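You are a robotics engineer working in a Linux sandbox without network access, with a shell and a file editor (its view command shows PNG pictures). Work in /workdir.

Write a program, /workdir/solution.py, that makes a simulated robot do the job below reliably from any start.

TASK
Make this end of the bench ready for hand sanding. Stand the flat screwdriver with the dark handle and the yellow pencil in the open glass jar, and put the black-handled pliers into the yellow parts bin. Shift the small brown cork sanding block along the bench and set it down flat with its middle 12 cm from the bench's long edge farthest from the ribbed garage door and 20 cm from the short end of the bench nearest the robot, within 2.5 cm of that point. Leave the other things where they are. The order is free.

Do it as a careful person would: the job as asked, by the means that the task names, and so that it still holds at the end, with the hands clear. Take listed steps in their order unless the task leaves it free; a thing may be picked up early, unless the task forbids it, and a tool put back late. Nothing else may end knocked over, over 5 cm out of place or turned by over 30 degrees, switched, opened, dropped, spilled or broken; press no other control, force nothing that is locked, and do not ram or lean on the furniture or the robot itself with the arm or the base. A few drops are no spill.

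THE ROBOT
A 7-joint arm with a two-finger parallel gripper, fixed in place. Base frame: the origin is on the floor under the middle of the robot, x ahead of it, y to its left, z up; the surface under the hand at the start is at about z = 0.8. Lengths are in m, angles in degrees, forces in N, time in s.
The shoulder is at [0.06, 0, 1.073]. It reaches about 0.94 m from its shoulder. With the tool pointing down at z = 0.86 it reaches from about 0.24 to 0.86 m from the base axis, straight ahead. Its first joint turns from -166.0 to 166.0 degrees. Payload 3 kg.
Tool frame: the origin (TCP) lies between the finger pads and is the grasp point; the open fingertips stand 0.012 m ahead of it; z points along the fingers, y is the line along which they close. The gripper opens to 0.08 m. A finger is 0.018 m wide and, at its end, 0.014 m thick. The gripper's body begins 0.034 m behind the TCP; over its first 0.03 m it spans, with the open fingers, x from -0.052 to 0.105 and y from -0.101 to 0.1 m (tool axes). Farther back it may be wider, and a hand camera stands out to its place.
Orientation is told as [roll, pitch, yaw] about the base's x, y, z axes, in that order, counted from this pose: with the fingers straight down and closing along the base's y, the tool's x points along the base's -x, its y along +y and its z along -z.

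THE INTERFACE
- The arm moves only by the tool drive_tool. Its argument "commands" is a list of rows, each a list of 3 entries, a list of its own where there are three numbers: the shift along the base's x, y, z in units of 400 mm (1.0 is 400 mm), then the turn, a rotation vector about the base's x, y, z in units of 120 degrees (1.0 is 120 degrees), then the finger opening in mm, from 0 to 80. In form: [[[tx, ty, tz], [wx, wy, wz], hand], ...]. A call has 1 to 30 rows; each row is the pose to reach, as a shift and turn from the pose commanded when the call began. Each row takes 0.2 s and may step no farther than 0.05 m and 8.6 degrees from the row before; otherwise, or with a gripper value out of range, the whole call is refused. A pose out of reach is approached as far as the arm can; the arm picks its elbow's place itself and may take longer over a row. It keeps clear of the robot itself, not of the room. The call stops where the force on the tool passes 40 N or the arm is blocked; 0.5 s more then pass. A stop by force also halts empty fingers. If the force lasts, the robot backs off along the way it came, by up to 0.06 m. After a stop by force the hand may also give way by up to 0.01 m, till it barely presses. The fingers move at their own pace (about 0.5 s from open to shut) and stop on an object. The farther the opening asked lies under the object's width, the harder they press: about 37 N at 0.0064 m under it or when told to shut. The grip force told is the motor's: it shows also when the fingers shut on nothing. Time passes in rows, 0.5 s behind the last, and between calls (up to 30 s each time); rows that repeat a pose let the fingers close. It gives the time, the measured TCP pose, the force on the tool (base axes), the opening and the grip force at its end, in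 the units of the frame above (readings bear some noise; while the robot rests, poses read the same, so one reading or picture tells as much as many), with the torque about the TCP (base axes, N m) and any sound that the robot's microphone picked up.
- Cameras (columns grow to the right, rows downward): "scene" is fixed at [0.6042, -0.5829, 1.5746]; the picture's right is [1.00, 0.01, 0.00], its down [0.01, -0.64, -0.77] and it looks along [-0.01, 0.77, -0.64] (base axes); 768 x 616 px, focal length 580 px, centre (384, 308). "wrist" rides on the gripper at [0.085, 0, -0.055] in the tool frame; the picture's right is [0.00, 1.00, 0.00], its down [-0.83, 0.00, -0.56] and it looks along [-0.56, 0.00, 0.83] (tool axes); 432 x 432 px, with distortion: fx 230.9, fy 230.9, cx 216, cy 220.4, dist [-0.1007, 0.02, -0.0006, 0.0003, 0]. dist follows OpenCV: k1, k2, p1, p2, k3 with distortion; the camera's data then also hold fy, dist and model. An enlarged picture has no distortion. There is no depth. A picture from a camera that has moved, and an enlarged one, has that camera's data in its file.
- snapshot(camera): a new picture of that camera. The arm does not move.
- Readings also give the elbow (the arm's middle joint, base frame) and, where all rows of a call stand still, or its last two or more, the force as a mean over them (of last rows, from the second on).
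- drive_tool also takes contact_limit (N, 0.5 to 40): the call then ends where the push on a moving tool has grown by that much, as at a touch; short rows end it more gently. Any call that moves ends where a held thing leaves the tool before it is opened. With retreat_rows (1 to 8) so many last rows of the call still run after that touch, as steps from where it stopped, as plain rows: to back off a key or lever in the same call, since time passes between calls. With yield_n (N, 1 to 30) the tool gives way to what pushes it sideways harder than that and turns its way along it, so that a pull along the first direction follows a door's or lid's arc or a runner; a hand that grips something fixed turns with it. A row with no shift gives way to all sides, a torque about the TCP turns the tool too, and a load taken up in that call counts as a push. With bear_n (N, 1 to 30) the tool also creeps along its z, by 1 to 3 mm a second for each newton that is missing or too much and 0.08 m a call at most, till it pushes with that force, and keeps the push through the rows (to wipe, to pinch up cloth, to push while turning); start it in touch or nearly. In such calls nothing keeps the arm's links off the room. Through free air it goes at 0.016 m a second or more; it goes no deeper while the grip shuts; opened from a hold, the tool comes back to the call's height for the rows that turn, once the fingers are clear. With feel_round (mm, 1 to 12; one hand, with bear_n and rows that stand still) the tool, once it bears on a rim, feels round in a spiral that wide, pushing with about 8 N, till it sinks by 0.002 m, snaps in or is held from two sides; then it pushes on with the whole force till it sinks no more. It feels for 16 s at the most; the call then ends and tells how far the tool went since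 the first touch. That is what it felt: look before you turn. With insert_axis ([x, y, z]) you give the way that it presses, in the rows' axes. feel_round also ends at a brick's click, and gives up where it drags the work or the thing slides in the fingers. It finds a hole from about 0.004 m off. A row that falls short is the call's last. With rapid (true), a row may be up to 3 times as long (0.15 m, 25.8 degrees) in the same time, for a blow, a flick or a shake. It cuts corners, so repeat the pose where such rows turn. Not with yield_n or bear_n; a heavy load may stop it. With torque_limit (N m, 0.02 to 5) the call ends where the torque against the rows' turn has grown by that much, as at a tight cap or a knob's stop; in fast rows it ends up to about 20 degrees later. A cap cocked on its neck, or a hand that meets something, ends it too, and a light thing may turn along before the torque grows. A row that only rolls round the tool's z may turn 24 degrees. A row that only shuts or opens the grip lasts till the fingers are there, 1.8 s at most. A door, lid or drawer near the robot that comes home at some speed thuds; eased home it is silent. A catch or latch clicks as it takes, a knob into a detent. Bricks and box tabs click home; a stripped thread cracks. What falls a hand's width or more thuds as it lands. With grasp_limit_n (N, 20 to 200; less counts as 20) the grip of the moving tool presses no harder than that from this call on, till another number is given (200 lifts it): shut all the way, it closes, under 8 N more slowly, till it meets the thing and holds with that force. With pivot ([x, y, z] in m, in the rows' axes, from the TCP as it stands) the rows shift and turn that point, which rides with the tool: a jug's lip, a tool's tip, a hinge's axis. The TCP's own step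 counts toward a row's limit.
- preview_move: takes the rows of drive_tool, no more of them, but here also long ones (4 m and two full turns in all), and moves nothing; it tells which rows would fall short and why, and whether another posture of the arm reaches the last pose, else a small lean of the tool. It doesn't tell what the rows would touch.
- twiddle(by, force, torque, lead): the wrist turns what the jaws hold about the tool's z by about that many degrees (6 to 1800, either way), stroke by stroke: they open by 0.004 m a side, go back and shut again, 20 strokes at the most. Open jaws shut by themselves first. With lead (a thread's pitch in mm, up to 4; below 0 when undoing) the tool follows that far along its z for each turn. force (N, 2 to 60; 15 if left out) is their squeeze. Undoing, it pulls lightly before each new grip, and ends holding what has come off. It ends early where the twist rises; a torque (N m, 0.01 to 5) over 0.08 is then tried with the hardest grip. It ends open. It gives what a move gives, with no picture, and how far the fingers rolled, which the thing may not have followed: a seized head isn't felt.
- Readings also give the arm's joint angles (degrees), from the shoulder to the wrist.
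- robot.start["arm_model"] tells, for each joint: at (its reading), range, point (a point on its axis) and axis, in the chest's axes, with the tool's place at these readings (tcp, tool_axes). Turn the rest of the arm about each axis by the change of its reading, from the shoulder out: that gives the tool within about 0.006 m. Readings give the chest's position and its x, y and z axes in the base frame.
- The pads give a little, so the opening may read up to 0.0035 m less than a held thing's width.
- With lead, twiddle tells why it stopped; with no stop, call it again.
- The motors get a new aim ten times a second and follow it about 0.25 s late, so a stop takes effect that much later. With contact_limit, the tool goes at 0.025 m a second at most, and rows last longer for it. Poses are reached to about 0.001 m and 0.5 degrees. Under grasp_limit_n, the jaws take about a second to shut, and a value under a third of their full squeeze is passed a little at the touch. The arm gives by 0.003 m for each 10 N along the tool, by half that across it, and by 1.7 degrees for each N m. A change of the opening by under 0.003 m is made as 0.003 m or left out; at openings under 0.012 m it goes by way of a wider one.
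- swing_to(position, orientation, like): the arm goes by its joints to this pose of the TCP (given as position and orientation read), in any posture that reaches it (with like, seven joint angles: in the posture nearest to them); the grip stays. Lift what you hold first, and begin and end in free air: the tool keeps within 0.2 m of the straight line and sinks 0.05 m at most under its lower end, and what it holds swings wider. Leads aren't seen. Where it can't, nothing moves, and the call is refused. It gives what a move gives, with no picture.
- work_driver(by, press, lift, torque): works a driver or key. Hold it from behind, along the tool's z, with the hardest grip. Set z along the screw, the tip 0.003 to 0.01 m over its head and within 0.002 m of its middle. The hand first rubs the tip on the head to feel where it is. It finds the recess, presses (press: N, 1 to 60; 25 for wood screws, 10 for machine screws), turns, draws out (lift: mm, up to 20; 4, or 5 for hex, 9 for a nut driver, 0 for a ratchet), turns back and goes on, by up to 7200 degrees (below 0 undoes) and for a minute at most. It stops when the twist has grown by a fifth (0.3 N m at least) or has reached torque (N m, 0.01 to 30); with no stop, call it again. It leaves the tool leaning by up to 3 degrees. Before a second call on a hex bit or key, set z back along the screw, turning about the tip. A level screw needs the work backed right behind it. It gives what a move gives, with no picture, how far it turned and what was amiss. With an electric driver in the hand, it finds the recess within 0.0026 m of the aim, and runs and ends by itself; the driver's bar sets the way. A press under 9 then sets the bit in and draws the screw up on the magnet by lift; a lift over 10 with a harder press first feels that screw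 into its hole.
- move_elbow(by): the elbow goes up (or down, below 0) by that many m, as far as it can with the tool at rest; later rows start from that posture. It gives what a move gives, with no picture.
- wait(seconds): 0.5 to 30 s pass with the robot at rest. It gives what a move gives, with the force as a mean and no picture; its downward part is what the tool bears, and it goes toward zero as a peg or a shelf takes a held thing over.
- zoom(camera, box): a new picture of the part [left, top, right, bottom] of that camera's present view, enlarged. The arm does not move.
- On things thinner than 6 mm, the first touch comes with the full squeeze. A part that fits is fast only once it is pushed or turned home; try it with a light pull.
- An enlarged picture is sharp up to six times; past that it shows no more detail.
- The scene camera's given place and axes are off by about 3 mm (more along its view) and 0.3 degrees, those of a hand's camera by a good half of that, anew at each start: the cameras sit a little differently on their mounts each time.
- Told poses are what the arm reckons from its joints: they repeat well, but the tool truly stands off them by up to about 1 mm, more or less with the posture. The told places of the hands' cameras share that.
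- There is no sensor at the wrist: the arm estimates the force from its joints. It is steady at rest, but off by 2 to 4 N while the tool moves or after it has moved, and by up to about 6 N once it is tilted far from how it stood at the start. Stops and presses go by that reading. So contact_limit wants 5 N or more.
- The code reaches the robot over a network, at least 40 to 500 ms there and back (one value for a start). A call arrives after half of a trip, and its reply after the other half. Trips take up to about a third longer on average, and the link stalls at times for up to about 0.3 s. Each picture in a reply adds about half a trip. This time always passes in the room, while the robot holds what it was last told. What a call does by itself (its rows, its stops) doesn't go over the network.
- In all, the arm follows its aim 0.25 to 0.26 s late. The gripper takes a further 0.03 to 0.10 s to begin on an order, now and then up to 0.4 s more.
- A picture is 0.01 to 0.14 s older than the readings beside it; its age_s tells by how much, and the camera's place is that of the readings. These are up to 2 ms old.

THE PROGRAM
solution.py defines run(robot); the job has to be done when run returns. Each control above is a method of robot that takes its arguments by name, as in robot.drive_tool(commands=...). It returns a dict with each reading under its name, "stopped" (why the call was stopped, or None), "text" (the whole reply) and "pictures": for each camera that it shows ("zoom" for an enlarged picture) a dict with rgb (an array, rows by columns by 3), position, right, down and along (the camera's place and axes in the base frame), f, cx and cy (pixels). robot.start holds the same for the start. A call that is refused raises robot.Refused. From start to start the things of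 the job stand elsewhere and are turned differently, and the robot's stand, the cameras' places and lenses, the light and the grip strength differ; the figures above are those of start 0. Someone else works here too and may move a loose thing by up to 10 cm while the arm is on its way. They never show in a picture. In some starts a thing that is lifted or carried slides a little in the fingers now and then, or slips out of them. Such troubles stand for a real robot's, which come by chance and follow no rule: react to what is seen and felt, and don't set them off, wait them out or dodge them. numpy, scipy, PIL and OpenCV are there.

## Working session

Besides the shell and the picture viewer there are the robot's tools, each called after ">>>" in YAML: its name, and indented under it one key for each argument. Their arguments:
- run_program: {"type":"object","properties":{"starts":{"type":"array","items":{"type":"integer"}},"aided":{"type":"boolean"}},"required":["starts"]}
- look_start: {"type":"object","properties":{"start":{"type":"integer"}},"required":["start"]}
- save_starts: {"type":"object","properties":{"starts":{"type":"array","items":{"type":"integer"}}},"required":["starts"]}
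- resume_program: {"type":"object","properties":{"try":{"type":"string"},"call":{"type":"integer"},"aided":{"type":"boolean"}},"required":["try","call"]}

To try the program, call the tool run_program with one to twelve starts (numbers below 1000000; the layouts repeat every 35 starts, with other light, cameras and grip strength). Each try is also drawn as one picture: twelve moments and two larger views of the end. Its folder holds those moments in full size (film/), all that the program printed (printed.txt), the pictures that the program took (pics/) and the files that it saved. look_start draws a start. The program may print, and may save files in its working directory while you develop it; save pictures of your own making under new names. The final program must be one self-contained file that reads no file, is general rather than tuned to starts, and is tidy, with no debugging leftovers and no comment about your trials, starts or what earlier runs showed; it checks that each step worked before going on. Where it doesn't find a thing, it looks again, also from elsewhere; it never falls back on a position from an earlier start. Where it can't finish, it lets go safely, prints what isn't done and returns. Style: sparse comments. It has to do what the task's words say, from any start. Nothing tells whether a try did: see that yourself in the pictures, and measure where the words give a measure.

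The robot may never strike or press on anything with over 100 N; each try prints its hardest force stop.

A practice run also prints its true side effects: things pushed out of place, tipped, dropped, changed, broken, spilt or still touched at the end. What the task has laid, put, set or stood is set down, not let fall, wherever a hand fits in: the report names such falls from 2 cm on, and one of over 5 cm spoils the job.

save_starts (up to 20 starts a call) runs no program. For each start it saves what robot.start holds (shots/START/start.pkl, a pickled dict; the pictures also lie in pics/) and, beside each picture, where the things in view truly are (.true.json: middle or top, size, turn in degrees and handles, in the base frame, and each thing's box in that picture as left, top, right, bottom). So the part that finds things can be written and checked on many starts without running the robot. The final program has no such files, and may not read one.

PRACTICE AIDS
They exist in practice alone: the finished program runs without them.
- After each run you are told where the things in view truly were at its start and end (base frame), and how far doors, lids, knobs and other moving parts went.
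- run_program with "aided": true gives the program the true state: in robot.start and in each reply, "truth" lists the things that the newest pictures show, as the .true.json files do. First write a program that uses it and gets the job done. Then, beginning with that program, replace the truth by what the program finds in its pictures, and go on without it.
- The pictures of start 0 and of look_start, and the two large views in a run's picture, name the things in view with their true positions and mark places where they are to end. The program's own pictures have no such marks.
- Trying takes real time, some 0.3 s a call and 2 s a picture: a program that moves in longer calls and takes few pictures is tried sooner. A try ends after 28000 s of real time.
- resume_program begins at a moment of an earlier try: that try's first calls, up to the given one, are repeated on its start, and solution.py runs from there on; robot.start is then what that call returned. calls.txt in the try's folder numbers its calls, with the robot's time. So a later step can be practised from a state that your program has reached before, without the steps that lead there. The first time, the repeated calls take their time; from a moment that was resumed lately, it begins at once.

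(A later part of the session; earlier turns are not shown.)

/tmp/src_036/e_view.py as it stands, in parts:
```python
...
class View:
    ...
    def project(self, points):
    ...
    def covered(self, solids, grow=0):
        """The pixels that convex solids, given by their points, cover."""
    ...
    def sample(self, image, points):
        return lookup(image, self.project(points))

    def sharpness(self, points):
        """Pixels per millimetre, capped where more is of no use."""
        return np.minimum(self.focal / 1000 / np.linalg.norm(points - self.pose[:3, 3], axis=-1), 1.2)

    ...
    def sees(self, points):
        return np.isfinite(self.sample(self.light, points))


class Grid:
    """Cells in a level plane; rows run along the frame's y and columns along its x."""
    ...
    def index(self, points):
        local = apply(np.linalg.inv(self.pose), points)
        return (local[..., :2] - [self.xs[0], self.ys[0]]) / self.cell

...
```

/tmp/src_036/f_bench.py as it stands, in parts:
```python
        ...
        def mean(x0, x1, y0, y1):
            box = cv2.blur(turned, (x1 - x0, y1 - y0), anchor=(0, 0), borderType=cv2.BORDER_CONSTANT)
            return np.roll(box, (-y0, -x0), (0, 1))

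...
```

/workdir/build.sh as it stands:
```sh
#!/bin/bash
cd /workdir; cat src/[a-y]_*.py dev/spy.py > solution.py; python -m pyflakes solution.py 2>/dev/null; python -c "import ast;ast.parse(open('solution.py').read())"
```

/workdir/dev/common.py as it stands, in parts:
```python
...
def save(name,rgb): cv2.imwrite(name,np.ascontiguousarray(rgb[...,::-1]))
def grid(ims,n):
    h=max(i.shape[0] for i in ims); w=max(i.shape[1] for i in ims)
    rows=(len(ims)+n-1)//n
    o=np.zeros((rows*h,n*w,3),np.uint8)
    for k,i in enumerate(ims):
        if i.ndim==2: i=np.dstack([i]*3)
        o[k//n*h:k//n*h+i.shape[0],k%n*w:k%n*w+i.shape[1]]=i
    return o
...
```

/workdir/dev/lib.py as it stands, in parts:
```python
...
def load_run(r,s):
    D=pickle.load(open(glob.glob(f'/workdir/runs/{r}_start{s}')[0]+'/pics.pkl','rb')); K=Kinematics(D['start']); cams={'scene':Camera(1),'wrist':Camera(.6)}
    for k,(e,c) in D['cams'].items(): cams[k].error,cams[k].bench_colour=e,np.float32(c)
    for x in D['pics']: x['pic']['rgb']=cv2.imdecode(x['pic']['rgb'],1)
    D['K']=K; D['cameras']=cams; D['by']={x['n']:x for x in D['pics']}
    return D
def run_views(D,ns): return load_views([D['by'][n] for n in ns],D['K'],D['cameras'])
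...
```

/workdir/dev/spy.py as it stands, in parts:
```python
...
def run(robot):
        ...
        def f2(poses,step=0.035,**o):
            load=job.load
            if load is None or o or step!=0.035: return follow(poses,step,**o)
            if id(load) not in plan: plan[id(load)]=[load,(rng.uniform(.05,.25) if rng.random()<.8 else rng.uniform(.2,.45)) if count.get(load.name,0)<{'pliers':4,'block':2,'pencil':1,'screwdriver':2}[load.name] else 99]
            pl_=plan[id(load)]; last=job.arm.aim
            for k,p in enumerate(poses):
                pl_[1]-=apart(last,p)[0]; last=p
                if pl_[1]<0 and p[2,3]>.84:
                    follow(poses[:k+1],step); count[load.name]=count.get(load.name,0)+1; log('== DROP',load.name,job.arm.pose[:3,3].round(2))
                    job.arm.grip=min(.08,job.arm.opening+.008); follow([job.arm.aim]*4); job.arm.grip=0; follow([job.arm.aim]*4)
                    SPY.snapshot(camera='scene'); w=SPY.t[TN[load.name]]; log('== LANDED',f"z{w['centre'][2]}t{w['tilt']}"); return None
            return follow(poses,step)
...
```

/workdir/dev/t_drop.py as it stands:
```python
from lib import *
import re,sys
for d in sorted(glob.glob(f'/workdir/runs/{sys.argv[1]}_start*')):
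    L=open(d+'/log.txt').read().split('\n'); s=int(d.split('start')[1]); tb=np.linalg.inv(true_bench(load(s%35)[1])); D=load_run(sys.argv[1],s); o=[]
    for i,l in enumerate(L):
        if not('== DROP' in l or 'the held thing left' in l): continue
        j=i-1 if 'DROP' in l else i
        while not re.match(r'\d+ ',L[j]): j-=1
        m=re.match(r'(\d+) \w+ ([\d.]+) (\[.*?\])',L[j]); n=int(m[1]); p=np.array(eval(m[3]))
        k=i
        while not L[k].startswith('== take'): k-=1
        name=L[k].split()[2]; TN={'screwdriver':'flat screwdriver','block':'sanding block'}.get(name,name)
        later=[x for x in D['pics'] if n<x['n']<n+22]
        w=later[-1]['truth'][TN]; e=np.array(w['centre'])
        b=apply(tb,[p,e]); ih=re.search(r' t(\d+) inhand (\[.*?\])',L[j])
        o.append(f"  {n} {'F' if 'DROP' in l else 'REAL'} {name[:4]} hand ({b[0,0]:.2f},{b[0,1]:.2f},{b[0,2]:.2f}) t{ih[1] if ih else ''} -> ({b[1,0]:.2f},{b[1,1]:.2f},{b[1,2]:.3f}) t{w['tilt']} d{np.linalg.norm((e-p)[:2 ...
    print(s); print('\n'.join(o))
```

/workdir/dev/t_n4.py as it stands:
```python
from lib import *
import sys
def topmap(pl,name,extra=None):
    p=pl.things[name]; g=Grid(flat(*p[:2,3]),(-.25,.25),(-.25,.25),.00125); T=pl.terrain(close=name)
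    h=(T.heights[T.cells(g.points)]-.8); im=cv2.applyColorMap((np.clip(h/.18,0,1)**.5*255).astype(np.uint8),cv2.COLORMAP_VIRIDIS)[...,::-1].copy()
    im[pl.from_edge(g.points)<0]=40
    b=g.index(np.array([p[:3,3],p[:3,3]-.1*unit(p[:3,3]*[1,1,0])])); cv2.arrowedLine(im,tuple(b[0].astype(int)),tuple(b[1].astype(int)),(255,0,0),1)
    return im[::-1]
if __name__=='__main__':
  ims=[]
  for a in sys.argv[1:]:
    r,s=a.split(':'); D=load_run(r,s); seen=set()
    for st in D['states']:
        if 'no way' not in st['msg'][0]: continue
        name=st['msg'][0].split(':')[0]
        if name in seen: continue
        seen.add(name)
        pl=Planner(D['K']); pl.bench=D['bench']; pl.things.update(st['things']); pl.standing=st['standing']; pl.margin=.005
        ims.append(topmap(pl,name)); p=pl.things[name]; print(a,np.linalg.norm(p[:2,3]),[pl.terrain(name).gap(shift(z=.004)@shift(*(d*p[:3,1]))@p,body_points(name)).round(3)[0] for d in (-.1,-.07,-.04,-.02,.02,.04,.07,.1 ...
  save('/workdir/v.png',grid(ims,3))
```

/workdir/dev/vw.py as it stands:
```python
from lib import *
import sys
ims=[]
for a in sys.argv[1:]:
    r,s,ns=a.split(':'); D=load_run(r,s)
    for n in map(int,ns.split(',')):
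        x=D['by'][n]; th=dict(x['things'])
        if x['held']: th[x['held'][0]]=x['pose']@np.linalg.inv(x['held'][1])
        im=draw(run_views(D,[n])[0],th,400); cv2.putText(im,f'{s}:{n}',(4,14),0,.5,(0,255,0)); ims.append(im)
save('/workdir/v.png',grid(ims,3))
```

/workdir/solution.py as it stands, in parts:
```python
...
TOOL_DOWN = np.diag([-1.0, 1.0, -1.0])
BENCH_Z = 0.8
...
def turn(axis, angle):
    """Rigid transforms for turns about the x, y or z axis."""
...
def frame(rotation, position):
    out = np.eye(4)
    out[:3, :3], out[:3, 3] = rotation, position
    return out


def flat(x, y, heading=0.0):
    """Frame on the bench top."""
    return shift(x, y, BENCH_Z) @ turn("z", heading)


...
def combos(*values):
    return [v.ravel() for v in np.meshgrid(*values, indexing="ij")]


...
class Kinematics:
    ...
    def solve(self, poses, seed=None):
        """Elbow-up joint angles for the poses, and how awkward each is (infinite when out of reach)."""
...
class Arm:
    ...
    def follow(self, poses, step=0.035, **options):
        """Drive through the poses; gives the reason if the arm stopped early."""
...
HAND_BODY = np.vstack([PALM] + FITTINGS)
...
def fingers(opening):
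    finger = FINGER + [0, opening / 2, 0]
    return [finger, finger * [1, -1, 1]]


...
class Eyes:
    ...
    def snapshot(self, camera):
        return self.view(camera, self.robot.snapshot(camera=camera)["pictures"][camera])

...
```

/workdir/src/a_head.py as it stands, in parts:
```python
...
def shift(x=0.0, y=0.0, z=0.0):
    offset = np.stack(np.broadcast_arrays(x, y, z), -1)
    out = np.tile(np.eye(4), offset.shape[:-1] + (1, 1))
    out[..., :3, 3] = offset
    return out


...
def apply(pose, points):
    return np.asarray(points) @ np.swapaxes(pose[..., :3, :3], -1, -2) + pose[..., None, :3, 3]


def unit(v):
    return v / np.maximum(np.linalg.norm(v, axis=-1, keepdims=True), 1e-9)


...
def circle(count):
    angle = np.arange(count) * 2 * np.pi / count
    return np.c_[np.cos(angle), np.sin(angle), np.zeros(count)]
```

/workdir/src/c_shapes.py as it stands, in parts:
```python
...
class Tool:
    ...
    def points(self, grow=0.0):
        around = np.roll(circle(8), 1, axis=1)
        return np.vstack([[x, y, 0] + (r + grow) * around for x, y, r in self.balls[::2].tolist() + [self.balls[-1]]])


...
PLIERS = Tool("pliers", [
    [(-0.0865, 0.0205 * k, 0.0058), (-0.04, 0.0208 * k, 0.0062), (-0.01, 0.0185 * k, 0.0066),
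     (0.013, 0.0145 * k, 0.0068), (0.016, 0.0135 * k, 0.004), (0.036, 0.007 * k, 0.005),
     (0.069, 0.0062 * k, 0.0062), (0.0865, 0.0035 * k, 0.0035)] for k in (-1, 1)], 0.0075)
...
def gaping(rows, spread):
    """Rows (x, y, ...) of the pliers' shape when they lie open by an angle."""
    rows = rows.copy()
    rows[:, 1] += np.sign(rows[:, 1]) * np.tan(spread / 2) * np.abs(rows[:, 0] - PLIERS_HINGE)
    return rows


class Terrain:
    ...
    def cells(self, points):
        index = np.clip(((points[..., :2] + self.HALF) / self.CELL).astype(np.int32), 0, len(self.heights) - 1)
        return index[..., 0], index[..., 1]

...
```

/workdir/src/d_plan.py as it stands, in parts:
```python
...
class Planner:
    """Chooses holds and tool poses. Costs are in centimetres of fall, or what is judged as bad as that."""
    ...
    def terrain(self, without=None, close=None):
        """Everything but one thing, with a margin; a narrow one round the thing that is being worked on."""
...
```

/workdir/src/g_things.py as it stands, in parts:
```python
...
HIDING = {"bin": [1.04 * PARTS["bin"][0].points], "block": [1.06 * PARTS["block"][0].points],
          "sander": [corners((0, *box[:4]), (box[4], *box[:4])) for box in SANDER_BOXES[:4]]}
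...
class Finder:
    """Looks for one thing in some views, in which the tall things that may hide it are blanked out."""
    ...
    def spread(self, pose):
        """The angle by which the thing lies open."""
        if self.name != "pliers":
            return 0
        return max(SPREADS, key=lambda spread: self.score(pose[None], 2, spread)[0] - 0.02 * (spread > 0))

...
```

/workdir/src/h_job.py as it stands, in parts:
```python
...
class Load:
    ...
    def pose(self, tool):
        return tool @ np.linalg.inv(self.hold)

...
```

>>> resume_program:
  try: "036_start150"
  call: 128
  aided: true

```text
start 150: the program ran to its end; ended at 685 s after 232 calls; force stops 0; side effects: none; picture: runs/040_start150/film.png
truly, at the start (base frame, m): flat screwdriver middle [0.527, -0.012, 0.813], turned -78.0 degrees; brush jar middle [0.581, 0.33, 0.879], turned 15.0 degrees; pencil middle [0.587, 0.105, 0.804], turned -32.0 degrees; pliers middle [0.593, -0.254, 0.808], turned -65.0 degrees; parts bin middle [0.907, 0.221, 0.862], turned -148.0 degrees; sanding block middle [0.402, -0.052, 0.815], turned -45.0 degrees; long mitred rail middle [0.387, 0.339, 0.819], turned 43.0 degrees
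truly, at the end (base frame, m): flat screwdriver middle [0.579, 0.317, 0.909], turned 92.0 degrees; brush jar middle [0.581, 0.33, 0.879], turned 15.0 degrees; pencil middle [0.574, 0.319, 0.872], turned -129.0 degrees; parts bin middle [0.907, 0.221, 0.862], turned -148.0 degrees; sanding block middle [0.599, -0.147, 0.815], turned -45.0 degrees; rear paper clamp middle [0.794, -0.129, 0.819], turned to -0.0 degrees (shut 0.0, open 70.0); sheet sander middle [0.81, -0.067, 0.883], turned 97.0 degrees; front paper clamp middle [0.772, 0.05, 0.819], turned to -0.0 degrees (shut 0.0, open 70.0)
truly, parts that move: rear paper clamp turns from 0 (shut) to 70 (open) degrees: -0 at the start, -0 to -0 on the way, -0 at the end; front paper clamp turns from 0 (shut) to 70 (open) degrees: -0 at the start, -0 to -0 on the way, -0 at the end; sheet sander switch slides from 0 (shut) to 10 (open) mm: 0 at the start, 0 to 0 on the way, 0 at the end
pliers: found no way to bring the pliers into the bin
pliers: found no way to bring the pliers into the bin
screwdriver: the screwdriver slid to the fingertips, which calls for a fresh grip
```

>>> resume_program:
  try: "036_start159"
  call: 208
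  aided: true

```text
start 159: the program ran to its end; ended at 764 s after 199 calls; force stops 0; side effects: none; picture: runs/041_start159/film.png
truly, at the start (base frame, m): flat screwdriver middle [0.589, 0.216, 0.813], turned -168.0 degrees; brush jar middle [0.904, 0.033, 0.879], turned 123.0 degrees; pencil middle [0.706, 0.156, 0.804], turned -122.0 degrees; pliers middle [0.385, 0.126, 0.808], turned -132.0 degrees; parts bin middle [0.805, -0.228, 0.862], turned 132.0 degrees; sanding block middle [0.771, 0.322, 0.815], turned -135.0 degrees; bench top top [1.386, 0.651, 0.8], turned -135.0 degrees; sheet sander switch middle [0.543, -0.066, 0.969], slid to 0.0 (shut 0.0, open 0.01); sheet sander middle [0.534, -0.067, 0.883], turned 7.0 degrees; rear paper clamp middle [0.472, -0.051, 0.819], turned to -0.0 degrees (shut 0.0, open 70.0)
truly, at the end (base frame, m): flat screwdriver middle [0.903, 0.033, 0.903], turned -146.0 degrees; brush jar middle [0.904, 0.033, 0.879], turned 123.0 degrees; pencil middle [0.923, 0.033, 0.876], turned -77.0 degrees; pliers middle [0.799, -0.235, 0.812], turned -140.0 degrees; parts bin middle [0.802, -0.229, 0.862], turned 132.0 degrees; sanding block middle [0.453, 0.143, 0.815], turned -135.0 degrees; sheet sander switch middle [0.543, -0.066, 0.969], slid to 0.0 (shut 0.0, open 0.01); rear paper clamp middle [0.472, -0.051, 0.819], turned to 0.0 degrees (shut 0.0, open 70.0); sheet sander middle [0.534, -0.067, 0.883], turned 7.0 degrees; front paper clamp middle [0.651, -0.029, 0.819], turned to -0.0 degrees (shut 0.0, open 70.0)
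truly, parts that move: sheet sander switch slides from 0 (shut) to 10 (open) mm: 0 at the start, 0 to 0 on the way, 0 at the end; rear paper clamp turns from 0 (shut) to 70 (open) degrees: -0 at the start, -0 to -0 on the way, 0 at the end; front paper clamp turns from 0 (shut) to 70 (open) degrees: -0 at the start, -0 to -0 on the way, -0 at the end
pliers: found no way to bring the pliers into the bin
pliers: found no way to bring the pliers into the bin
```

```bash
cd /workdir/dev; python sum.py 040 041 | cut -c1-400; grep "MOVED pliers" ../runs/040_start150/log.txt | tail -2; python t_in.py "(1,6,29,30,32)"
```

```text
040_start150 SURVEY C 0.81 T:pli 
    !!12 PRINT pliers: found no way to bring the pliers into the bin
    ASIDE SURVEY T:pli 
    !!26 PRINT pliers: found no way to bring the pliers into the bin
    ASIDE SURVEY T:scr {54 [72 0 22] 18 -> [64 -0 34] 17} 
    !!54 PRINT screwdriver: the screwdriver slid to the fingertips, which calls for a fresh grip
    ASIDE L {59 [64 -0 34] 17 -> [59 -0 45] 21} 
    ##66  op 0.0 screwdriver t166 inhand [ 34. -13. 189.] stopped in row 3: the held thing left the tool; the commanded pose is now the measured one 
    SURVEY T:scr P {97 [-65 -0 41] 147 -> [-68 -0 38] 150} (g0 l1) C 0.57 nudge <120 pliers 36> SURVEY T:pli L {159 [3 0 6] 180 -> [1 0 5] -179} (g0 l8) T:pli {184 [-63 -0 25] 165 -> [-65  0 23] 168} P (g0 l2) {192 [-65  0 23] 168 -> [-65  1 18] 173} C 2.71 T:blo L (g0 l8)  cpu 95 MB 257
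041_start159 SURVEY C 0.75 T:pli 
    !!12 PRINT pliers: found no way to bring the pliers into the bin
    ASIDE SURVEY T:pli 
    !!26 PRINT pliers: found no way to bring the pliers into the bin
    ASIDE SURVEY T:scr {53 [65 0 42] 33 -> [59 0 44] 37} P {57 [59 0 44] 37 -> [61 0 42] 36} (g0 l1) C 0.36 nudge SURVEY T:pli {112 [-49 -0  6] 0 -> [-49 -1 28] -22} L {116 [-49 -1 28] -22 -> [-60 -1 15] -7} {120 [-60 -1 15] -7 -> [-60 -4 15] -8} (g0 l8) T:pli P {152 [54 0 41] 30 -> [52 0 45] 34} (g0 l2) {159 [52 0 45] 34 -> [57 1 37] 24} C 0.74 5.48 T:blo L (g0 l8)  cpu 88 MB 249
   MOVED pliers [0.713, -0.194, 0.808] [0.677, -0.197, 0.808] -74.0 -90.0 tilt 1
 1  [pen lay at 16]| pliS 6,6 -> 13,13 by 8 [pli lay at 14]
 6  [pen lay at 8]| pliS 11,15 -> 13,15 by 2 [pli lay at 24] [scr lay at 12]| blo 3,3 -> 13,13 by 10
29  [pen lay at 12]| pliS 2,2 -> 13,14 by 14 [pli lay at 12]| blo 6,6 -> 13,13 by 8
30 | pli 3,0 -> 15,11 by 14| blo 3,3 -> 13,13 by 10
32 | pliS 4,4 -> 13,13 by 10 [pli lay at 16]
```

```bash
cd /workdir; sed -i "s/{'pliers':4,'block':2,'pencil':1,'screwdriver':2}/{'pliers':3,'block':1,'pencil':1,'screwdriver':1}/; s/(rng.uniform(.05,.25) if rng.random()<.8 else rng.uniform(.2,.45))/rng.uniform(.04,.2)/" dev/spy.py; ./build.sh; echo "DROPS=2" >> solution.py; cd dev; python vw.py 040:150:$(python -c "
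from lib import *
D=load_run('040',150); L=[x['n'] for x in D['pics'] if 190<x['n']<206 and x['cam']=='wrist']; print(','.join(map(str,L[:3])))")
```

```text
(no output)
```

View /workdir/v.png

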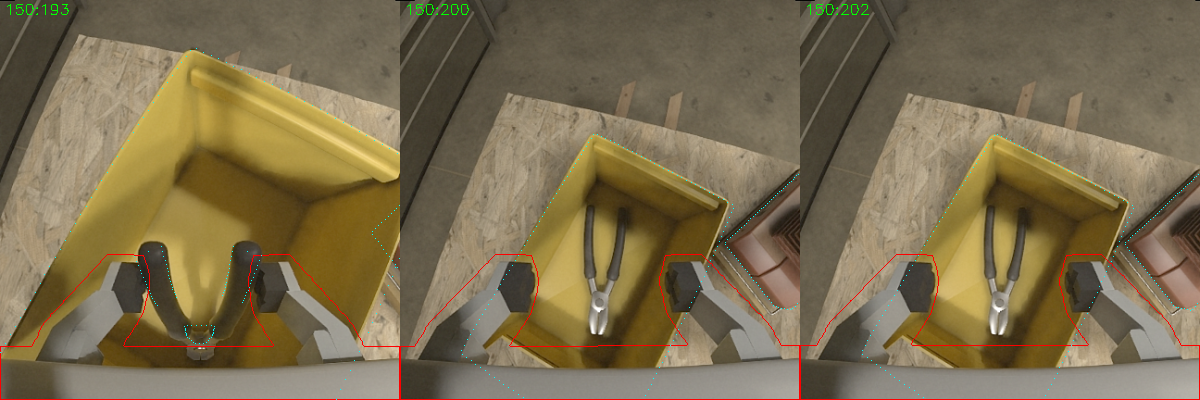

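>>> run_program:
  starts: [141,146,147,170,135,134,137,102]
  aided: true

```text
start 141: the program ran to its end; ended at 1079 s after 448 calls; force stops 0; side effects: none; picture: runs/042_start141/film.png
truly, at the start (base frame, m): flat screwdriver middle [0.431, 0.464, 0.813], turned -33.0 degrees; brush jar middle [0.292, 0.645, 0.879], turned 103.0 degrees; pencil middle [0.391, 0.589, 0.804], turned 13.0 degrees; pliers middle [0.693, 0.365, 0.808], turned 159.0 degrees; parts bin middle [0.382, 0.846, 0.862], turned -83.0 degrees; sanding block middle [0.256, 0.486, 0.815], turned 0.0 degrees; bench top top [-0.44, 0.72, 0.8], turned 0.0 degrees
truly, at the end (base frame, m): brush jar middle [0.292, 0.645, 0.879], turned 103.0 degrees; pencil middle [0.287, 0.637, 0.872], turned 123.0 degrees; pliers middle [0.608, 0.559, 0.83], turned 165.0 degrees; parts bin middle [0.382, 0.846, 0.862], turned -83.0 degrees; sanding block middle [0.582, 0.42, 0.815], turned -180.0 degrees; bench top top [-0.44, 0.72, 0.8], turned 0.0 degrees; sheet sander switch middle [0.663, 0.632, 0.969], slid to 0.0 (shut 0.0, open 0.01); sheet sander middle [0.67, 0.626, 0.883], turned 142.0 degrees; rear paper clamp middle [0.703, 0.57, 0.819], turned to -0.0 degrees (shut 0.0, open 70.0); front paper clamp middle [0.56, 0.681, 0.819], turned to -0.0 degrees (shut 0.0, open 70.0)
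truly, parts that move: front paper clamp turns from 0 (shut) to 70 (open) degrees: -0 at the start, -0 to -0 on the way, -0 at the end; sheet sander switch slides from 0 (shut) to 10 (open) mm: 0 at the start, 0 to 0 on the way, 0 at the end; rear paper clamp turns from 0 (shut) to 70 (open) degrees: -0 at the start, -0 to -0 on the way, -0 at the end
pencil: the pencil slipped out of the fingers
pliers: the pliers slipped out of the fingers
pliers: the pliers slipped out of the fingers
pliers: found no way to bring the pliers into the bin
screwdriver: the screwdriver slipped out of the fingers
pliers: the fingers did not close on the pliers
pliers: found no way to bring the pliers into the bin
block: the block slipped out of the fingers
pliers: found no way to bring the pliers into the bin
pliers: found no way to push the pliers into the open
pliers: found no way to bring the pliers into the bin
pliers: found no way to bring the pliers into the bin
Not done: the pliers.

start 146: the program ran to its end; ended at 1031 s after 420 calls; force stops 0; side effects: bench pliers was dropped, not set down; pliers was let fall 20 cm into its place; picture: runs/042_start146/film.png
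truly, at the start (base frame, m): flat screwdriver middle [0.164, 0.669, 0.813], turned -123.0 degrees; brush jar middle [0.434, 0.836, 0.879], turned -20.0 degrees; pencil middle [0.289, 0.709, 0.804], turned -77.0 degrees; pliers middle [0.154, 0.428, 0.808], turned 83.0 degrees; parts bin middle [0.674, 0.634, 0.862], turned -56.0 degrees; sanding block middle [0.026, 0.685, 0.815], turned -90.0 degrees; bench top top [0.42, 1.54, 0.8], turned -90.0 degrees
truly, at the end (base frame, m): flat screwdriver middle [0.434, 0.837, 0.903], turned 38.0 degrees; brush jar middle [0.434, 0.836, 0.879], turned -20.0 degrees; pencil middle [0.427, 0.837, 0.865], turned -25.0 degrees; pliers middle [0.223, 0.448, 0.808], turned 60.0 degrees; parts bin middle [0.674, 0.634, 0.862], turned -56.0 degrees; sanding block middle [0.122, 0.52, 0.815], turned -60.0 degrees; bench top top [0.42, 1.54, 0.8], turned -90.0 degrees; sheet sander switch middle [0.331, 0.437, 0.969], slid to 0.0 (shut 0.0, open 0.01); front paper clamp middle [0.381, 0.54, 0.819], turned to -0.0 degrees (shut 0.0, open 70.0); sheet sander middle [0.326, 0.43, 0.883], turned 52.0 degrees; long mitred rail middle [0.313, 1.015, 0.819], turned -2.0 degrees
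truly, parts that move: sheet sander switch slides from 0 (shut) to 10 (open) mm: 0 at the start, 0 to 0 on the way, 0 at the end; front paper clamp turns from 0 (shut) to 70 (open) degrees: -0 at the start, -0 to -0 on the way, -0 at the end; rear paper clamp turns from 0 (shut) to 70 (open) degrees: -0 at the start, -0 to -0 on the way, -0 at the end
pencil: the pencil slipped out of the fingers
pliers: the pliers slipped out of the fingers
pliers: the pliers slipped out of the fingers
pliers: found no way to bring the pliers into the bin
screwdriver: the screwdriver slipped out of the fingers
pliers: found no way to bring the pliers into the bin
pliers: found no way to bring the pliers into the bin
block: the block slipped out of the fingers
pliers: found no way to bring the pliers into the bin
pliers: found no way to push the pliers into the open
pliers: found no way to bring the pliers into the bin
pliers: found no way to bring the pliers into the bin
Not done: the pliers.

start 147: the program ran to its end; ended at 841 s after 361 calls; force stops 0; side effects: none; picture: runs/042_start147/film.png
truly, at the start (base frame, m): flat screwdriver middle [0.279, 0.306, 0.813], turned -78.0 degrees; brush jar middle [0.358, 0.682, 0.879], turned 62.0 degrees; pencil middle [0.339, 0.423, 0.804], turned -32.0 degrees; pliers middle [0.402, 0.069, 0.808], turned -91.0 degrees; parts bin middle [0.727, 0.528, 0.862], turned -55.0 degrees; sanding block middle [0.057, 0.356, 0.815], turned -45.0 degrees
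truly, at the end (base frame, m): flat screwdriver middle [0.359, 0.683, 0.905], turned 144.0 degrees; brush jar middle [0.358, 0.682, 0.879], turned 62.0 degrees; pencil middle [0.354, 0.677, 0.865], turned 69.0 degrees; parts bin middle [0.725, 0.527, 0.862], turned -55.0 degrees; sanding block middle [0.353, 0.17, 0.815], turned 135.0 degrees; sheet sander switch middle [0.563, 0.261, 0.969], slid to 0.0 (shut 0.0, open 0.01); rear paper clamp middle [0.548, 0.189, 0.819], turned to -0.0 degrees (shut 0.0, open 70.0); sheet sander middle [0.564, 0.252, 0.883], turned 97.0 degrees; front paper clamp middle [0.525, 0.369, 0.819], turned to -0.0 degrees (shut 0.0, open 70.0)
truly, parts that move: sheet sander switch slides from 0 (shut) to 10 (open) mm: 0 at the start, 0 to 0 on the way, 0 at the end; front paper clamp turns from 0 (shut) to 70 (open) degrees: -0 at the start, -0 to -0 on the way, -0 at the end; rear paper clamp turns from 0 (shut) to 70 (open) degrees: -0 at the start, -0 to -0 on the way, -0 at the end
pencil: the pencil slipped out of the fingers
pliers: the pliers slipped out of the fingers
pliers: the pliers slipped out of the fingers
pliers: the pliers slipped out of the fingers
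screwdriver: the screwdriver slipped out of the fingers
block: the block slipped out of the fingers

start 170: the program ran to its end; ended at 791 s after 349 calls; force stops 0; side effects: none; picture: runs/042_start170/film.png
truly, at the start (base frame, m): flat screwdriver middle [0.569, 0.236, 0.813], turned 147.0 degrees; brush jar middle [0.743, -0.174, 0.879], turned -123.0 degrees; pencil middle [0.609, 0.111, 0.804], turned -167.0 degrees; pliers middle [0.325, 0.364, 0.808], turned -21.0 degrees; parts bin middle [0.382, -0.219, 0.862], turned -6.0 degrees; sanding block middle [0.592, 0.369, 0.815], turned 180.0 degrees; bench top top [1.44, -0.021, 0.8], turned 180.0 degrees; sheet sander switch middle [0.337, 0.069, 0.969], slid to 0.0 (shut 0.0, open 0.01); sheet sander middle [0.33, 0.074, 0.883], turned -38.0 degrees; rear paper clamp middle [0.297, 0.13, 0.819], turned to -0.0 degrees (shut 0.0, open 70.0)
truly, at the end (base frame, m): flat screwdriver middle [0.742, -0.175, 0.905], turned 110.0 degrees; brush jar middle [0.743, -0.174, 0.879], turned -123.0 degrees; pencil middle [0.731, -0.177, 0.866], turned -55.0 degrees; pliers middle [0.377, -0.22, 0.812], turned 82.0 degrees; parts bin middle [0.382, -0.219, 0.862], turned -6.0 degrees; sanding block middle [0.42, 0.279, 0.815], turned 180.0 degrees; sheet sander switch middle [0.337, 0.069, 0.969], slid to 0.0 (shut 0.0, open 0.01); rear paper clamp middle [0.297, 0.13, 0.819], turned to -0.0 degrees (shut 0.0, open 70.0); sheet sander middle [0.33, 0.074, 0.883], turned -38.0 degrees; front paper clamp middle [0.44, 0.019, 0.819], turned to -0.0 degrees (shut 0.0, open 70.0)
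truly, parts that move: sheet sander switch slides from 0 (shut) to 10 (open) mm: 0 at the start, 0 to 0 on the way, 0 at the end; rear paper clamp turns from 0 (shut) to 70 (open) degrees: -0 at the start, -0 to -0 on the way, -0 at the end; front paper clamp turns from 0 (shut) to 70 (open) degrees: -0 at the start, -0 to -0 on the way, -0 at the end
pencil: the pencil slipped out of the fingers
pliers: the pliers slipped out of the fingers
pliers: the pliers slipped out of the fingers
pliers: the pliers slipped out of the fingers
screwdriver: the screwdriver slipped out of the fingers
block: the block slipped out of the fingers

start 135: the program ran to its end; ended at 1450 s after 543 calls; force stops 0; side effects: none; picture: runs/042_start135/film.png
truly, at the start (base frame, m): flat screwdriver middle [0.569, 0.236, 0.813], turned 147.0 degrees; brush jar middle [0.743, -0.174, 0.879], turned -123.0 degrees; pencil middle [0.609, 0.111, 0.804], turned -167.0 degrees; pliers middle [0.325, 0.364, 0.808], turned -21.0 degrees; parts bin middle [0.382, -0.219, 0.862], turned -6.0 degrees; sanding block middle [0.592, 0.369, 0.815], turned 180.0 degrees; bench top top [1.44, -0.021, 0.8], turned 180.0 degrees; sheet sander switch middle [0.337, 0.069, 0.969], slid to 0.0 (shut 0.0, open 0.01); sheet sander middle [0.33, 0.074, 0.883], turned -38.0 degrees; rear paper clamp middle [0.297, 0.13, 0.819], turned to -0.0 degrees (shut 0.0, open 70.0)
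truly, at the end (base frame, m): flat screwdriver middle [0.738, -0.188, 0.91], turned 75.0 degrees; brush jar middle [0.743, -0.174, 0.879], turned -123.0 degrees; pencil middle [0.753, -0.157, 0.876], turned -6.0 degrees; pliers middle [0.405, -0.246, 0.812], turned 87.0 degrees; parts bin middle [0.382, -0.22, 0.862], turned -6.0 degrees; sanding block middle [0.417, 0.278, 0.815], turned 0.0 degrees; claw hammer middle [0.837, -0.354, 0.813], turned -180.0 degrees; long mitred rail middle [0.916, 0.086, 0.819], turned -92.0 degrees
truly, parts that move: sheet sander switch slides from 0 (shut) to 10 (open) mm: 0 at the start, 0 to 0 on the way, 0 at the end; rear paper clamp turns from 0 (shut) to 70 (open) degrees: -0 at the start, -0 to -0 on the way, -0 at the end; front paper clamp turns from 0 (shut) to 70 (open) degrees: -0 at the start, -0 to -0 on the way, -0 at the end
pencil: the pencil slipped out of the fingers
pliers: the pliers slipped out of the fingers
pliers: the pliers slipped out of the fingers
pliers: the pliers slipped out of the fingers
pliers: the pliers slipped out of the fingers
screwdriver: the screwdriver slipped out of the fingers
screwdriver: cannot see the screwdriver in the jar
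screwdriver: cannot see the screwdriver in the jar
pliers: found no way to bring the pliers into the bin
screwdriver: cannot see the screwdriver in the jar
screwdriver: cannot see the screwdriver in the jar
block: the block slipped out of the fingers
screwdriver: cannot see the screwdriver in the jar
screwdriver: cannot see the screwdriver in the jar
screwdriver: cannot see the screwdriver in the jar
screwdriver: cannot see the screwdriver in the jar
Not done: the screwdriver.

start 134: the program ran to its end; ended at 1328 s after 492 calls; force stops 0; side effects: bench pliers was dropped, not set down; pliers was let fall 21 cm into its place; picture: runs/042_start134/film.png
truly, at the start (base frame, m): flat screwdriver middle [0.518, 0.428, 0.813], turned -168.0 degrees; brush jar middle [0.769, 0.45, 0.879], turned -101.0 degrees; pencil middle [0.635, 0.368, 0.804], turned -122.0 degrees; pliers middle [0.217, 0.327, 0.808], turned 42.0 degrees; parts bin middle [0.8, 0.035, 0.862], turned -59.0 degrees; sanding block middle [0.581, 0.639, 0.815], turned -135.0 degrees; bench top top [1.315, 0.863, 0.8], turned -135.0 degrees; sheet sander switch middle [0.473, 0.146, 0.969], slid to 0.0 (shut 0.0, open 0.01); sheet sander middle [0.464, 0.145, 0.883], turned 7.0 degrees; rear paper clamp middle [0.401, 0.161, 0.819], turned to -0.0 degrees (shut 0.0, open 70.0)
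truly, at the end (base frame, m): flat screwdriver middle [0.771, 0.451, 0.905], turned -91.0 degrees; brush jar middle [0.769, 0.45, 0.879], turned -101.0 degrees; pencil middle [0.786, 0.457, 0.876], turned 106.0 degrees; pliers middle [0.441, 0.228, 0.808], turned -4.0 degrees; parts bin middle [0.8, 0.035, 0.862], turned -59.0 degrees; sanding block middle [0.38, 0.354, 0.815], turned 15.0 degrees; sheet sander switch middle [0.473, 0.146, 0.969], slid to 0.0 (shut 0.0, open 0.01)
truly, parts that move: sheet sander switch slides from 0 (shut) to 10 (open) mm: 0 at the start, 0 to 0 on the way, 0 at the end; rear paper clamp turns from 0 (shut) to 70 (open) degrees: -0 at the start, -0 to -0 on the way, 0 at the end; front paper clamp turns from 0 (shut) to 70 (open) degrees: -0 at the start, -0 to -0 on the way, -0 at the end
pencil: the pencil slipped out of the fingers
pencil: the pencil slipped out of the fingers
pliers: the pliers slipped out of the fingers
pliers: the pliers slipped out of the fingers
pliers: the pliers slipped out of the fingers
pliers: found no way to bring the pliers into the bin
screwdriver: the screwdriver slipped out of the fingers
pliers: found no way to bring the pliers into the bin
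pliers: found no way to bring the pliers into the bin
block: the block slipped out of the fingers
pliers: found no way to bring the pliers into the bin
pliers: found no way to push the pliers into the open
pliers: found no way to bring the pliers into the bin
pliers: found no way to bring the pliers into the bin
Not done: the pliers.

start 137: the program ran to its end; ended at 699 s after 333 calls; force stops 0; side effects: none; picture: runs/042_start137/film.png
truly, at the start (base frame, m): flat screwdriver middle [0.414, 0.019, 0.813], turned -123.0 degrees; brush jar middle [0.746, 0.193, 0.879], turned 107.0 degrees; pencil middle [0.539, 0.059, 0.804], turned -77.0 degrees; pliers middle [0.287, -0.218, 0.808], turned -70.0 degrees; parts bin middle [0.904, -0.041, 0.862], turned -167.0 degrees; sanding block middle [0.393, 0.192, 0.815], turned -90.0 degrees; sheet sander switch middle [0.581, -0.213, 0.969], slid to 0.0 (shut 0.0, open 0.01)
truly, at the end (base frame, m): flat screwdriver middle [0.747, 0.194, 0.905], turned -63.0 degrees; brush jar middle [0.746, 0.193, 0.879], turned 107.0 degrees; pencil middle [0.742, 0.205, 0.874], turned 49.0 degrees; pliers middle [0.912, -0.017, 0.812], turned -89.0 degrees; parts bin middle [0.903, -0.04, 0.862], turned -167.0 degrees; sanding block middle [0.371, -0.126, 0.815], turned 90.0 degrees; sheet sander switch middle [0.581, -0.213, 0.969], slid to 0.0 (shut 0.0, open 0.01); rear paper clamp middle [0.52, -0.253, 0.819], turned to -0.0 degrees (shut 0.0, open 70.0); sheet sander middle [0.575, -0.22, 0.883], turned 52.0 degrees; front paper clamp middle [0.631, -0.11, 0.819], turned to -0.0 degrees (shut 0.0, open 70.0)
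truly, parts that move: sheet sander switch slides from 0 (shut) to 10 (open) mm: 0 at the start, 0 to 0 on the way, 0 at the end; front paper clamp turns from 0 (shut) to 70 (open) degrees: -0 at the start, -0 to -0 on the way, -0 at the end; rear paper clamp turns from 0 (shut) to 70 (open) degrees: -0 at the start, -0 to -0 on the way, -0 at the end
pencil: the pencil slipped out of the fingers
pliers: the pliers slipped out of the fingers
pliers: the pliers slipped out of the fingers
pliers: the pliers slipped out of the fingers
screwdriver: the screwdriver slipped out of the fingers
block: the block slipped out of the fingers

start 102: the program ran to its end; ended at 807 s after 391 calls; force stops 0; side effects: none; picture: runs/042_start102/film.png
truly, at the start (base frame, m): flat screwdriver middle [0.414, 0.019, 0.813], turned -123.0 degrees; brush jar middle [0.746, 0.193, 0.879], turned 107.0 degrees; pencil middle [0.539, 0.059, 0.804], turned -77.0 degrees; pliers middle [0.287, -0.218, 0.808], turned -70.0 degrees; parts bin middle [0.904, -0.041, 0.862], turned -167.0 degrees; sanding block middle [0.393, 0.192, 0.815], turned -90.0 degrees; bench top top [0.67, 0.89, 0.8], turned -90.0 degrees
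truly, at the end (base frame, m): flat screwdriver middle [0.744, 0.208, 0.91], turned -66.0 degrees; brush jar middle [0.746, 0.193, 0.879], turned 107.0 degrees; pencil middle [0.751, 0.187, 0.87], turned -165.0 degrees; parts bin middle [0.902, -0.039, 0.862], turned -167.0 degrees; sanding block middle [0.37, -0.126, 0.815], turned 90.0 degrees; bench top top [0.67, 0.89, 0.8], turned -90.0 degrees; sheet sander switch middle [0.581, -0.213, 0.969], slid to 0.0 (shut 0.0, open 0.01); rear paper clamp middle [0.52, -0.253, 0.819], turned to -0.0 degrees (shut 0.0, open 70.0); sheet sander middle [0.575, -0.22, 0.883], turned 52.0 degrees; front paper clamp middle [0.631, -0.11, 0.819], turned to -0.0 degrees (shut 0.0, open 70.0)
truly, parts that move: sheet sander switch slides from 0 (shut) to 10 (open) mm: 0 at the start, 0 to 0 on the way, 0 at the end; front paper clamp turns from 0 (shut) to 70 (open) degrees: -0 at the start, -0 to -0 on the way, -0 at the end; rear paper clamp turns from 0 (shut) to 70 (open) degrees: -0 at the start, -0 to -0 on the way, -0 at the end
pencil: the pencil slipped out of the fingers
pliers: the pliers slipped out of the fingers
pliers: the pliers slipped out of the fingers
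pliers: the pliers slipped out of the fingers
screwdriver: the screwdriver slipped out of the fingers
block: the block slipped out of the fingers
```

```bash
cd /workdir/dev; python t_drop.py 042 | grep -v "penc\|bloc\|scre"; cat > t_n6.py <<'EOF'
from t_n4 import *
ims=[]
for a in sys.argv[1:]:
    r,s=a.split(':'); D=load_run(r,s); S=[x for x in D['states'] if x['msg'][0].startswith('pliers') and 'slipped' not in x['msg'][0]]
    for st in (S[0],S[-1]):
        pl=Planner(D['K']); pl.bench=D['bench']; pl.things.update(st['things']); pl.margin=.005
        P=[x for x in D['pics'] if x['n']<=st['n']][-8:]; V=run_views(D,[x['n'] for x in P]); pose=pl.things['pliers']; c=pose[:3,3]
        sp=Finder('pliers',V,pl.things).spread(pose)
        g=Grid(shift(*c[:2],.81),(-.18,.18),(-.18,.18),.36/400)
        v=max(V,key=lambda v:v.sees(g.points[100:-100:9,100:-100:9]).mean()**3*unit(v.pose[:3,3]-c)[2]**2*v.sharpness(c)*(1-v.covered([apply(pl.things['sander'],h) for h in HIDING['sander']])[tuple(np.nan_to_num(v.project(c)).clip(0,v.size-1).astype(int)[::-1])]*.9)); im=v.sample(v.rgb.astype(np.float32),g.points)
        im=np.ascontiguousarray((255*np.clip(np.nan_to_num(im)/200,0,1)**.7).astype(np.uint8))
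        for x in g.index(apply(pose,gaping(PLIERS.balls,sp)*[1,1,0])): cv2.circle(im,(int(x[0]),int(x[1])),1,(0,255,255),-1)
        T=pl.terrain('pliers'); m=(T.heights[T.cells(g.points)]>.802).astype(np.uint8); cv2.drawContours(im,cv2.findContours(m,cv2.RETR_LIST,cv2.CHAIN_APPROX_NONE)[0],-1,(255,0,0),1)
        im=np.ascontiguousarray(im[::-1]); cv2.putText(im,f"{a}:{st['n']}",(4,14),0,.5,(0,255,0)); ims.append(im)
save('/workdir/v.png',grid(ims[::2]+ims[1::2],3))
EOF
python t_n6.py 042:141 042:146 042:134; python sum.py 042_start141 042_start146 042_start134 | grep -i "nudge\|close"
```

```text
102
  119 F plie hand (0.16,0.29,0.14) t1 -> (0.18,0.22,0.008) t179 d7
  150 F plie hand (0.25,0.24,0.18) t135 -> (0.28,0.23,0.010) t170 d3
  180 F plie hand (0.28,0.24,0.19) t168 -> (0.29,0.24,0.010) t172 d1
134
  165 F plie hand (0.14,0.29,0.14) t1 -> (0.17,0.34,0.008) t179 d6
  200 F plie hand (0.09,0.30,0.11) t179 -> (0.15,0.31,0.008) t179 d7
  234 F plie hand (0.12,0.29,0.26) t178 -> (0.15,0.17,0.008) t1 d13
135
  98 F plie hand (0.11,0.29,0.11) t37 -> (0.14,0.26,0.008) t1 d5
  130 REAL plie hand (0.20,0.26,0.17) t51 -> (0.25,0.22,0.008) t1 d7
  130 F plie hand (0.20,0.26,0.17) t51 -> (0.25,0.22,0.008) t1 d7
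  163 F plie hand (0.20,0.27,0.17) t44 -> (0.19,0.29,0.008) t1 d2
  233 REAL plie hand (0.16,-0.20,0.15) t2 -> (0.18,-0.23,0.012) t1 d3
137
  92 F plie hand (0.16,0.29,0.18) t1 -> (0.19,0.21,0.008) t179 d9
  125 F plie hand (0.20,0.22,0.15) t178 -> (0.16,0.26,0.008) t179 d6
  157 F plie hand (0.23,0.26,0.09) t179 -> (0.16,0.26,0.008) t179 d7
141
  119 F plie hand (0.21,0.29,0.23) t1 -> (0.20,0.25,0.008) t179 d4
  152 F plie hand (0.20,0.25,0.23) t179 -> (0.17,0.16,0.038) t48 d9
146
  128 F plie hand (0.18,0.27,0.13) t3 -> (0.15,0.33,0.008) t179 d7
  161 F plie hand (0.12,0.30,0.24) t180 -> (0.14,0.19,0.008) t1 d11
147
  96 F plie hand (0.13,0.29,0.20) t1 -> (0.05,0.28,0.008) t179 d8
  127 F plie hand (0.22,0.29,0.19) t178 -> (0.22,0.19,0.011) t17 d10
  158 F plie hand (0.24,0.25,0.21) t15 -> (0.27,0.17,0.008) t179 d8
170
  106 F plie hand (0.11,0.30,0.14) t1 -> (0.18,0.26,0.008) t1 d7
  138 F plie hand (0.12,0.30,0.11) t1 -> (0.17,0.26,0.008) t1 d6
  170 F plie hand (0.12,0.30,0.22) t1 -> (0.07,0.22,0.008) t179 d9
    !!283 PRINT pliers: the fingers did not close on the pliers
    ASIDE SURVEY nudge SURVEY T:pli 
    ASIDE SURVEY nudge 
    ASIDE SURVEY nudge SURVEY T:pli 
    ASIDE SURVEY nudge 
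    ASIDE SURVEY nudge SURVEY T:pli 
    ASIDE SURVEY nudge 
```

View /workdir/v.png

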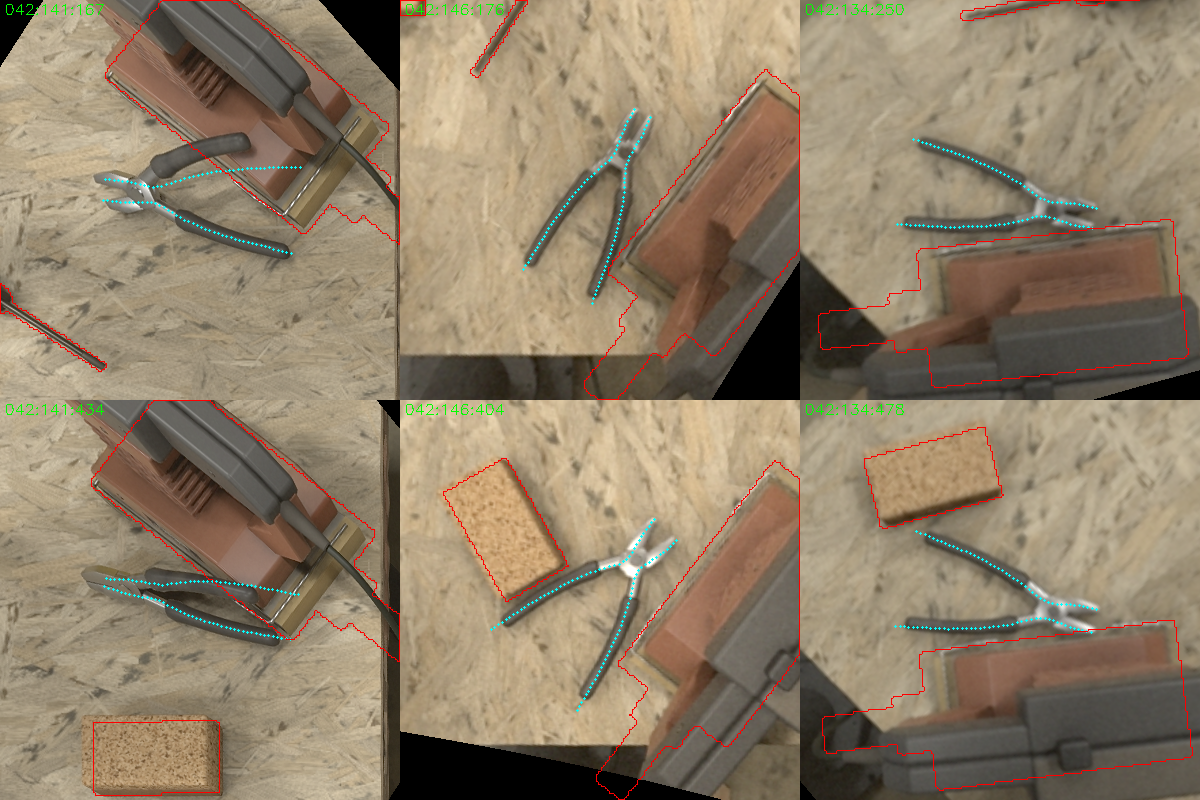

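```bash
cd /workdir; cat src/[a-y]_*.py > solution.py; cat >> solution.py <<'EOF'

def run(robot):
    arm=Arm(robot); pl=Planner(arm.kinematics)
    def truth():
        return {x['name']:x for x in robot.snapshot(camera='scene').get('truth',[])}
    for name,key,station,top,dy in (('pliers','pliers',0.047,0.013,0),('screwdriver','flat screwdriver',-0.06,0.031,0),('pencil','pencil',0,0.0075,-90)):
        for tilt,way in ((0,90),(35,-90),(35,180)):
            arm.grip=0
            arm.follow([frame(TOOL_DOWN,[0.35,0.42,1.15])]); t=truth()
            if key not in t: print('unseen',key); continue
            a=t[key]; place=flat(*a['centre'][:2],np.radians(a['yaw']+dy))@shift(0,0.007*(name=='pliers')*np.cos(np.radians(a['tilt'])))
            spin,sg=combos(np.radians(np.arange(0,360,45)),(1,-1))
            O=place@shift(station,0,top)@turn('z',spin)@turn('y',np.radians(tilt)*sg)@frame(TOOL_DOWN,0)@shift(0.009*sg*(tilt>0),0,-0.012)
            low=apply(O,np.vstack(fingers(0)))[...,2].min(1)-BENCH_Z-top
            c=arm.kinematics.solve(O)[1]+0.01*np.abs(np.sin(spin))+10*(apply(O,HAND_BODY)[...,2].min(1)<.84)+np.where(O[:,1,2]*0+1>0,0,0)+3*np.maximum(0,-(O[:,:2,2]@np.array([1.,0])))
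            g=O[np.argmin(c)]; print(name,tilt,'low',low[np.argmin(c)].round(4))
            arm.follow([shift(z=.22)@g,shift(z=.02)@g]); s=arm.follow([shift(z=-.01)@g],step=.002,contact_limit=6); f=robot.wait(seconds=.5)['wrist_force']
            d=0.04*(place@turn('z',np.radians(way)))[:3,0]; z=arm.pose[2,3]-g[2,3]
            s2=arm.follow([shift(*d)@arm.pose],step=.004,contact_limit=15); f2=robot.wait(seconds=.5)['wrist_force']
            arm.follow([shift(z=.22)@arm.pose]); arm.follow([frame(TOOL_DOWN,[0.35,0.42,1.15])]); b=truth().get(key,a)
            print('  z',round(z,4),f,f2,bool(s),bool(s2),'asked',d.round(3),'moved',np.subtract(b['centre'],a['centre']).round(3),a['yaw'],b['yaw'],b['tilt'])
EOF
```

```text
(no output)
```

>>> run_program:
  starts: [137]
  aided: true

```text
start 137: the program ran to its end; ended at 190 s after 90 calls; force stops 0; side effects: none; picture: runs/043_start137/film.png
truly, at the start (base frame, m): flat screwdriver middle [0.414, 0.019, 0.813], turned -123.0 degrees; brush jar middle [0.746, 0.193, 0.879], turned 107.0 degrees; pencil middle [0.539, 0.059, 0.804], turned -77.0 degrees; pliers middle [0.287, -0.218, 0.808], turned -70.0 degrees; parts bin middle [0.904, -0.041, 0.862], turned -167.0 degrees; sanding block middle [0.393, 0.192, 0.815], turned -90.0 degrees; sheet sander switch middle [0.581, -0.213, 0.969], slid to 0.0 (shut 0.0, open 0.01)
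truly, at the end (base frame, m): flat screwdriver middle [0.409, 0.06, 0.813], turned -124.0 degrees; brush jar middle [0.746, 0.193, 0.879], turned 107.0 degrees; pencil middle [0.54, 0.06, 0.804], turned -77.0 degrees; pliers middle [0.284, -0.217, 0.808], turned -61.0 degrees; parts bin middle [0.904, -0.041, 0.862], turned -167.0 degrees; sanding block middle [0.393, 0.192, 0.815], turned -90.0 degrees; bench top top [0.67, 0.89, 0.8], turned -90.0 degrees; long mitred rail middle [0.563, 0.365, 0.819], turned -2.0 degrees; picture frame middle [0.576, 0.555, 0.806], turned -90.0 degrees
truly, parts that move: sheet sander switch slides from 0 (shut) to 10 (open) mm: 0 at the start, 0 to 0 on the way, 0 at the end; rear paper clamp turns from 0 (shut) to 70 (open) degrees: -0 at the start, -0 to -0 on the way, -0 at the end; front paper clamp turns from 0 (shut) to 70 (open) degrees: -0 at the start, -0 to -0 on the way, -0 at the end
pliers 0 low 0.0
  z -0.0013 [-0.4, 1.9, 0.3] [0.5, 1.3, 0.6] True False asked [0.038 0.014 0.   ] moved [ 0.006 -0.012  0.   ] -70.0 -35.0 1
pliers 35 low 0.0
  z -0.0014 [-0.5, -0.8, 1.5] [-0.8, -0.8, 0.2] True False asked [-0.023 -0.033  0.   ] moved [ 0.    -0.002  0.   ] -35.0 -64.0 1
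pliers 35 low 0.0
  z -0.0015 [-0.7, -1.3, 1.4] [-0.3, -2.6, 3.7] True False asked [-0.018  0.036  0.   ] moved [-0.009  0.015  0.   ] -64.0 -61.0 1
screwdriver 0 low 0.0
  z 0.0011 [-0.8, -0.1, 0.2] [-0.3, 1.1, -1.6] True False asked [ 0.034 -0.022  0.   ] moved [ 0.001 -0.001  0.   ] -123.0 -123.0 5
screwdriver 35 low 0.0
  z 0.0001 [-0.1, 2.0, -0.8] [-0.7, 2.3, -1.8] True False asked [-0.034  0.022  0.   ] moved [-0.024  0.016  0.   ] -123.0 -124.0 95
screwdriver 35 low 0.0
  z 0.0005 [0.7, 1.1, -0.2] [-0.2, 0.3, 1.5] True False asked [0.022 0.033 0.   ] moved [0.018 0.026 0.   ] -124.0 -124.0 95
pencil 0 low -0.0
  z 0.0005 [-0.6, 1.3, -0.5] [-0.1, -0.2, -1.1] True False asked [ 0.009 -0.039  0.   ] moved [0. 0. 0.] -77.0 -77.0 90
pencil 35 low -0.0
  z 0.0004 [-0.2, 1.7, -0.6] [-0.4, 2.0, -2.0] True False asked [-0.009  0.039  0.   ] moved [0.    0.001 0.   ] -77.0 -77.0 90
pencil 35 low -0.0
  z 0.0003 [-0.4, 2.5, 0.3] [-0.3, 0.8, -1.6] True False asked [0.039 0.009 0.   ] moved [0.001 0.    0.   ] -77.0 -77.0 90
```

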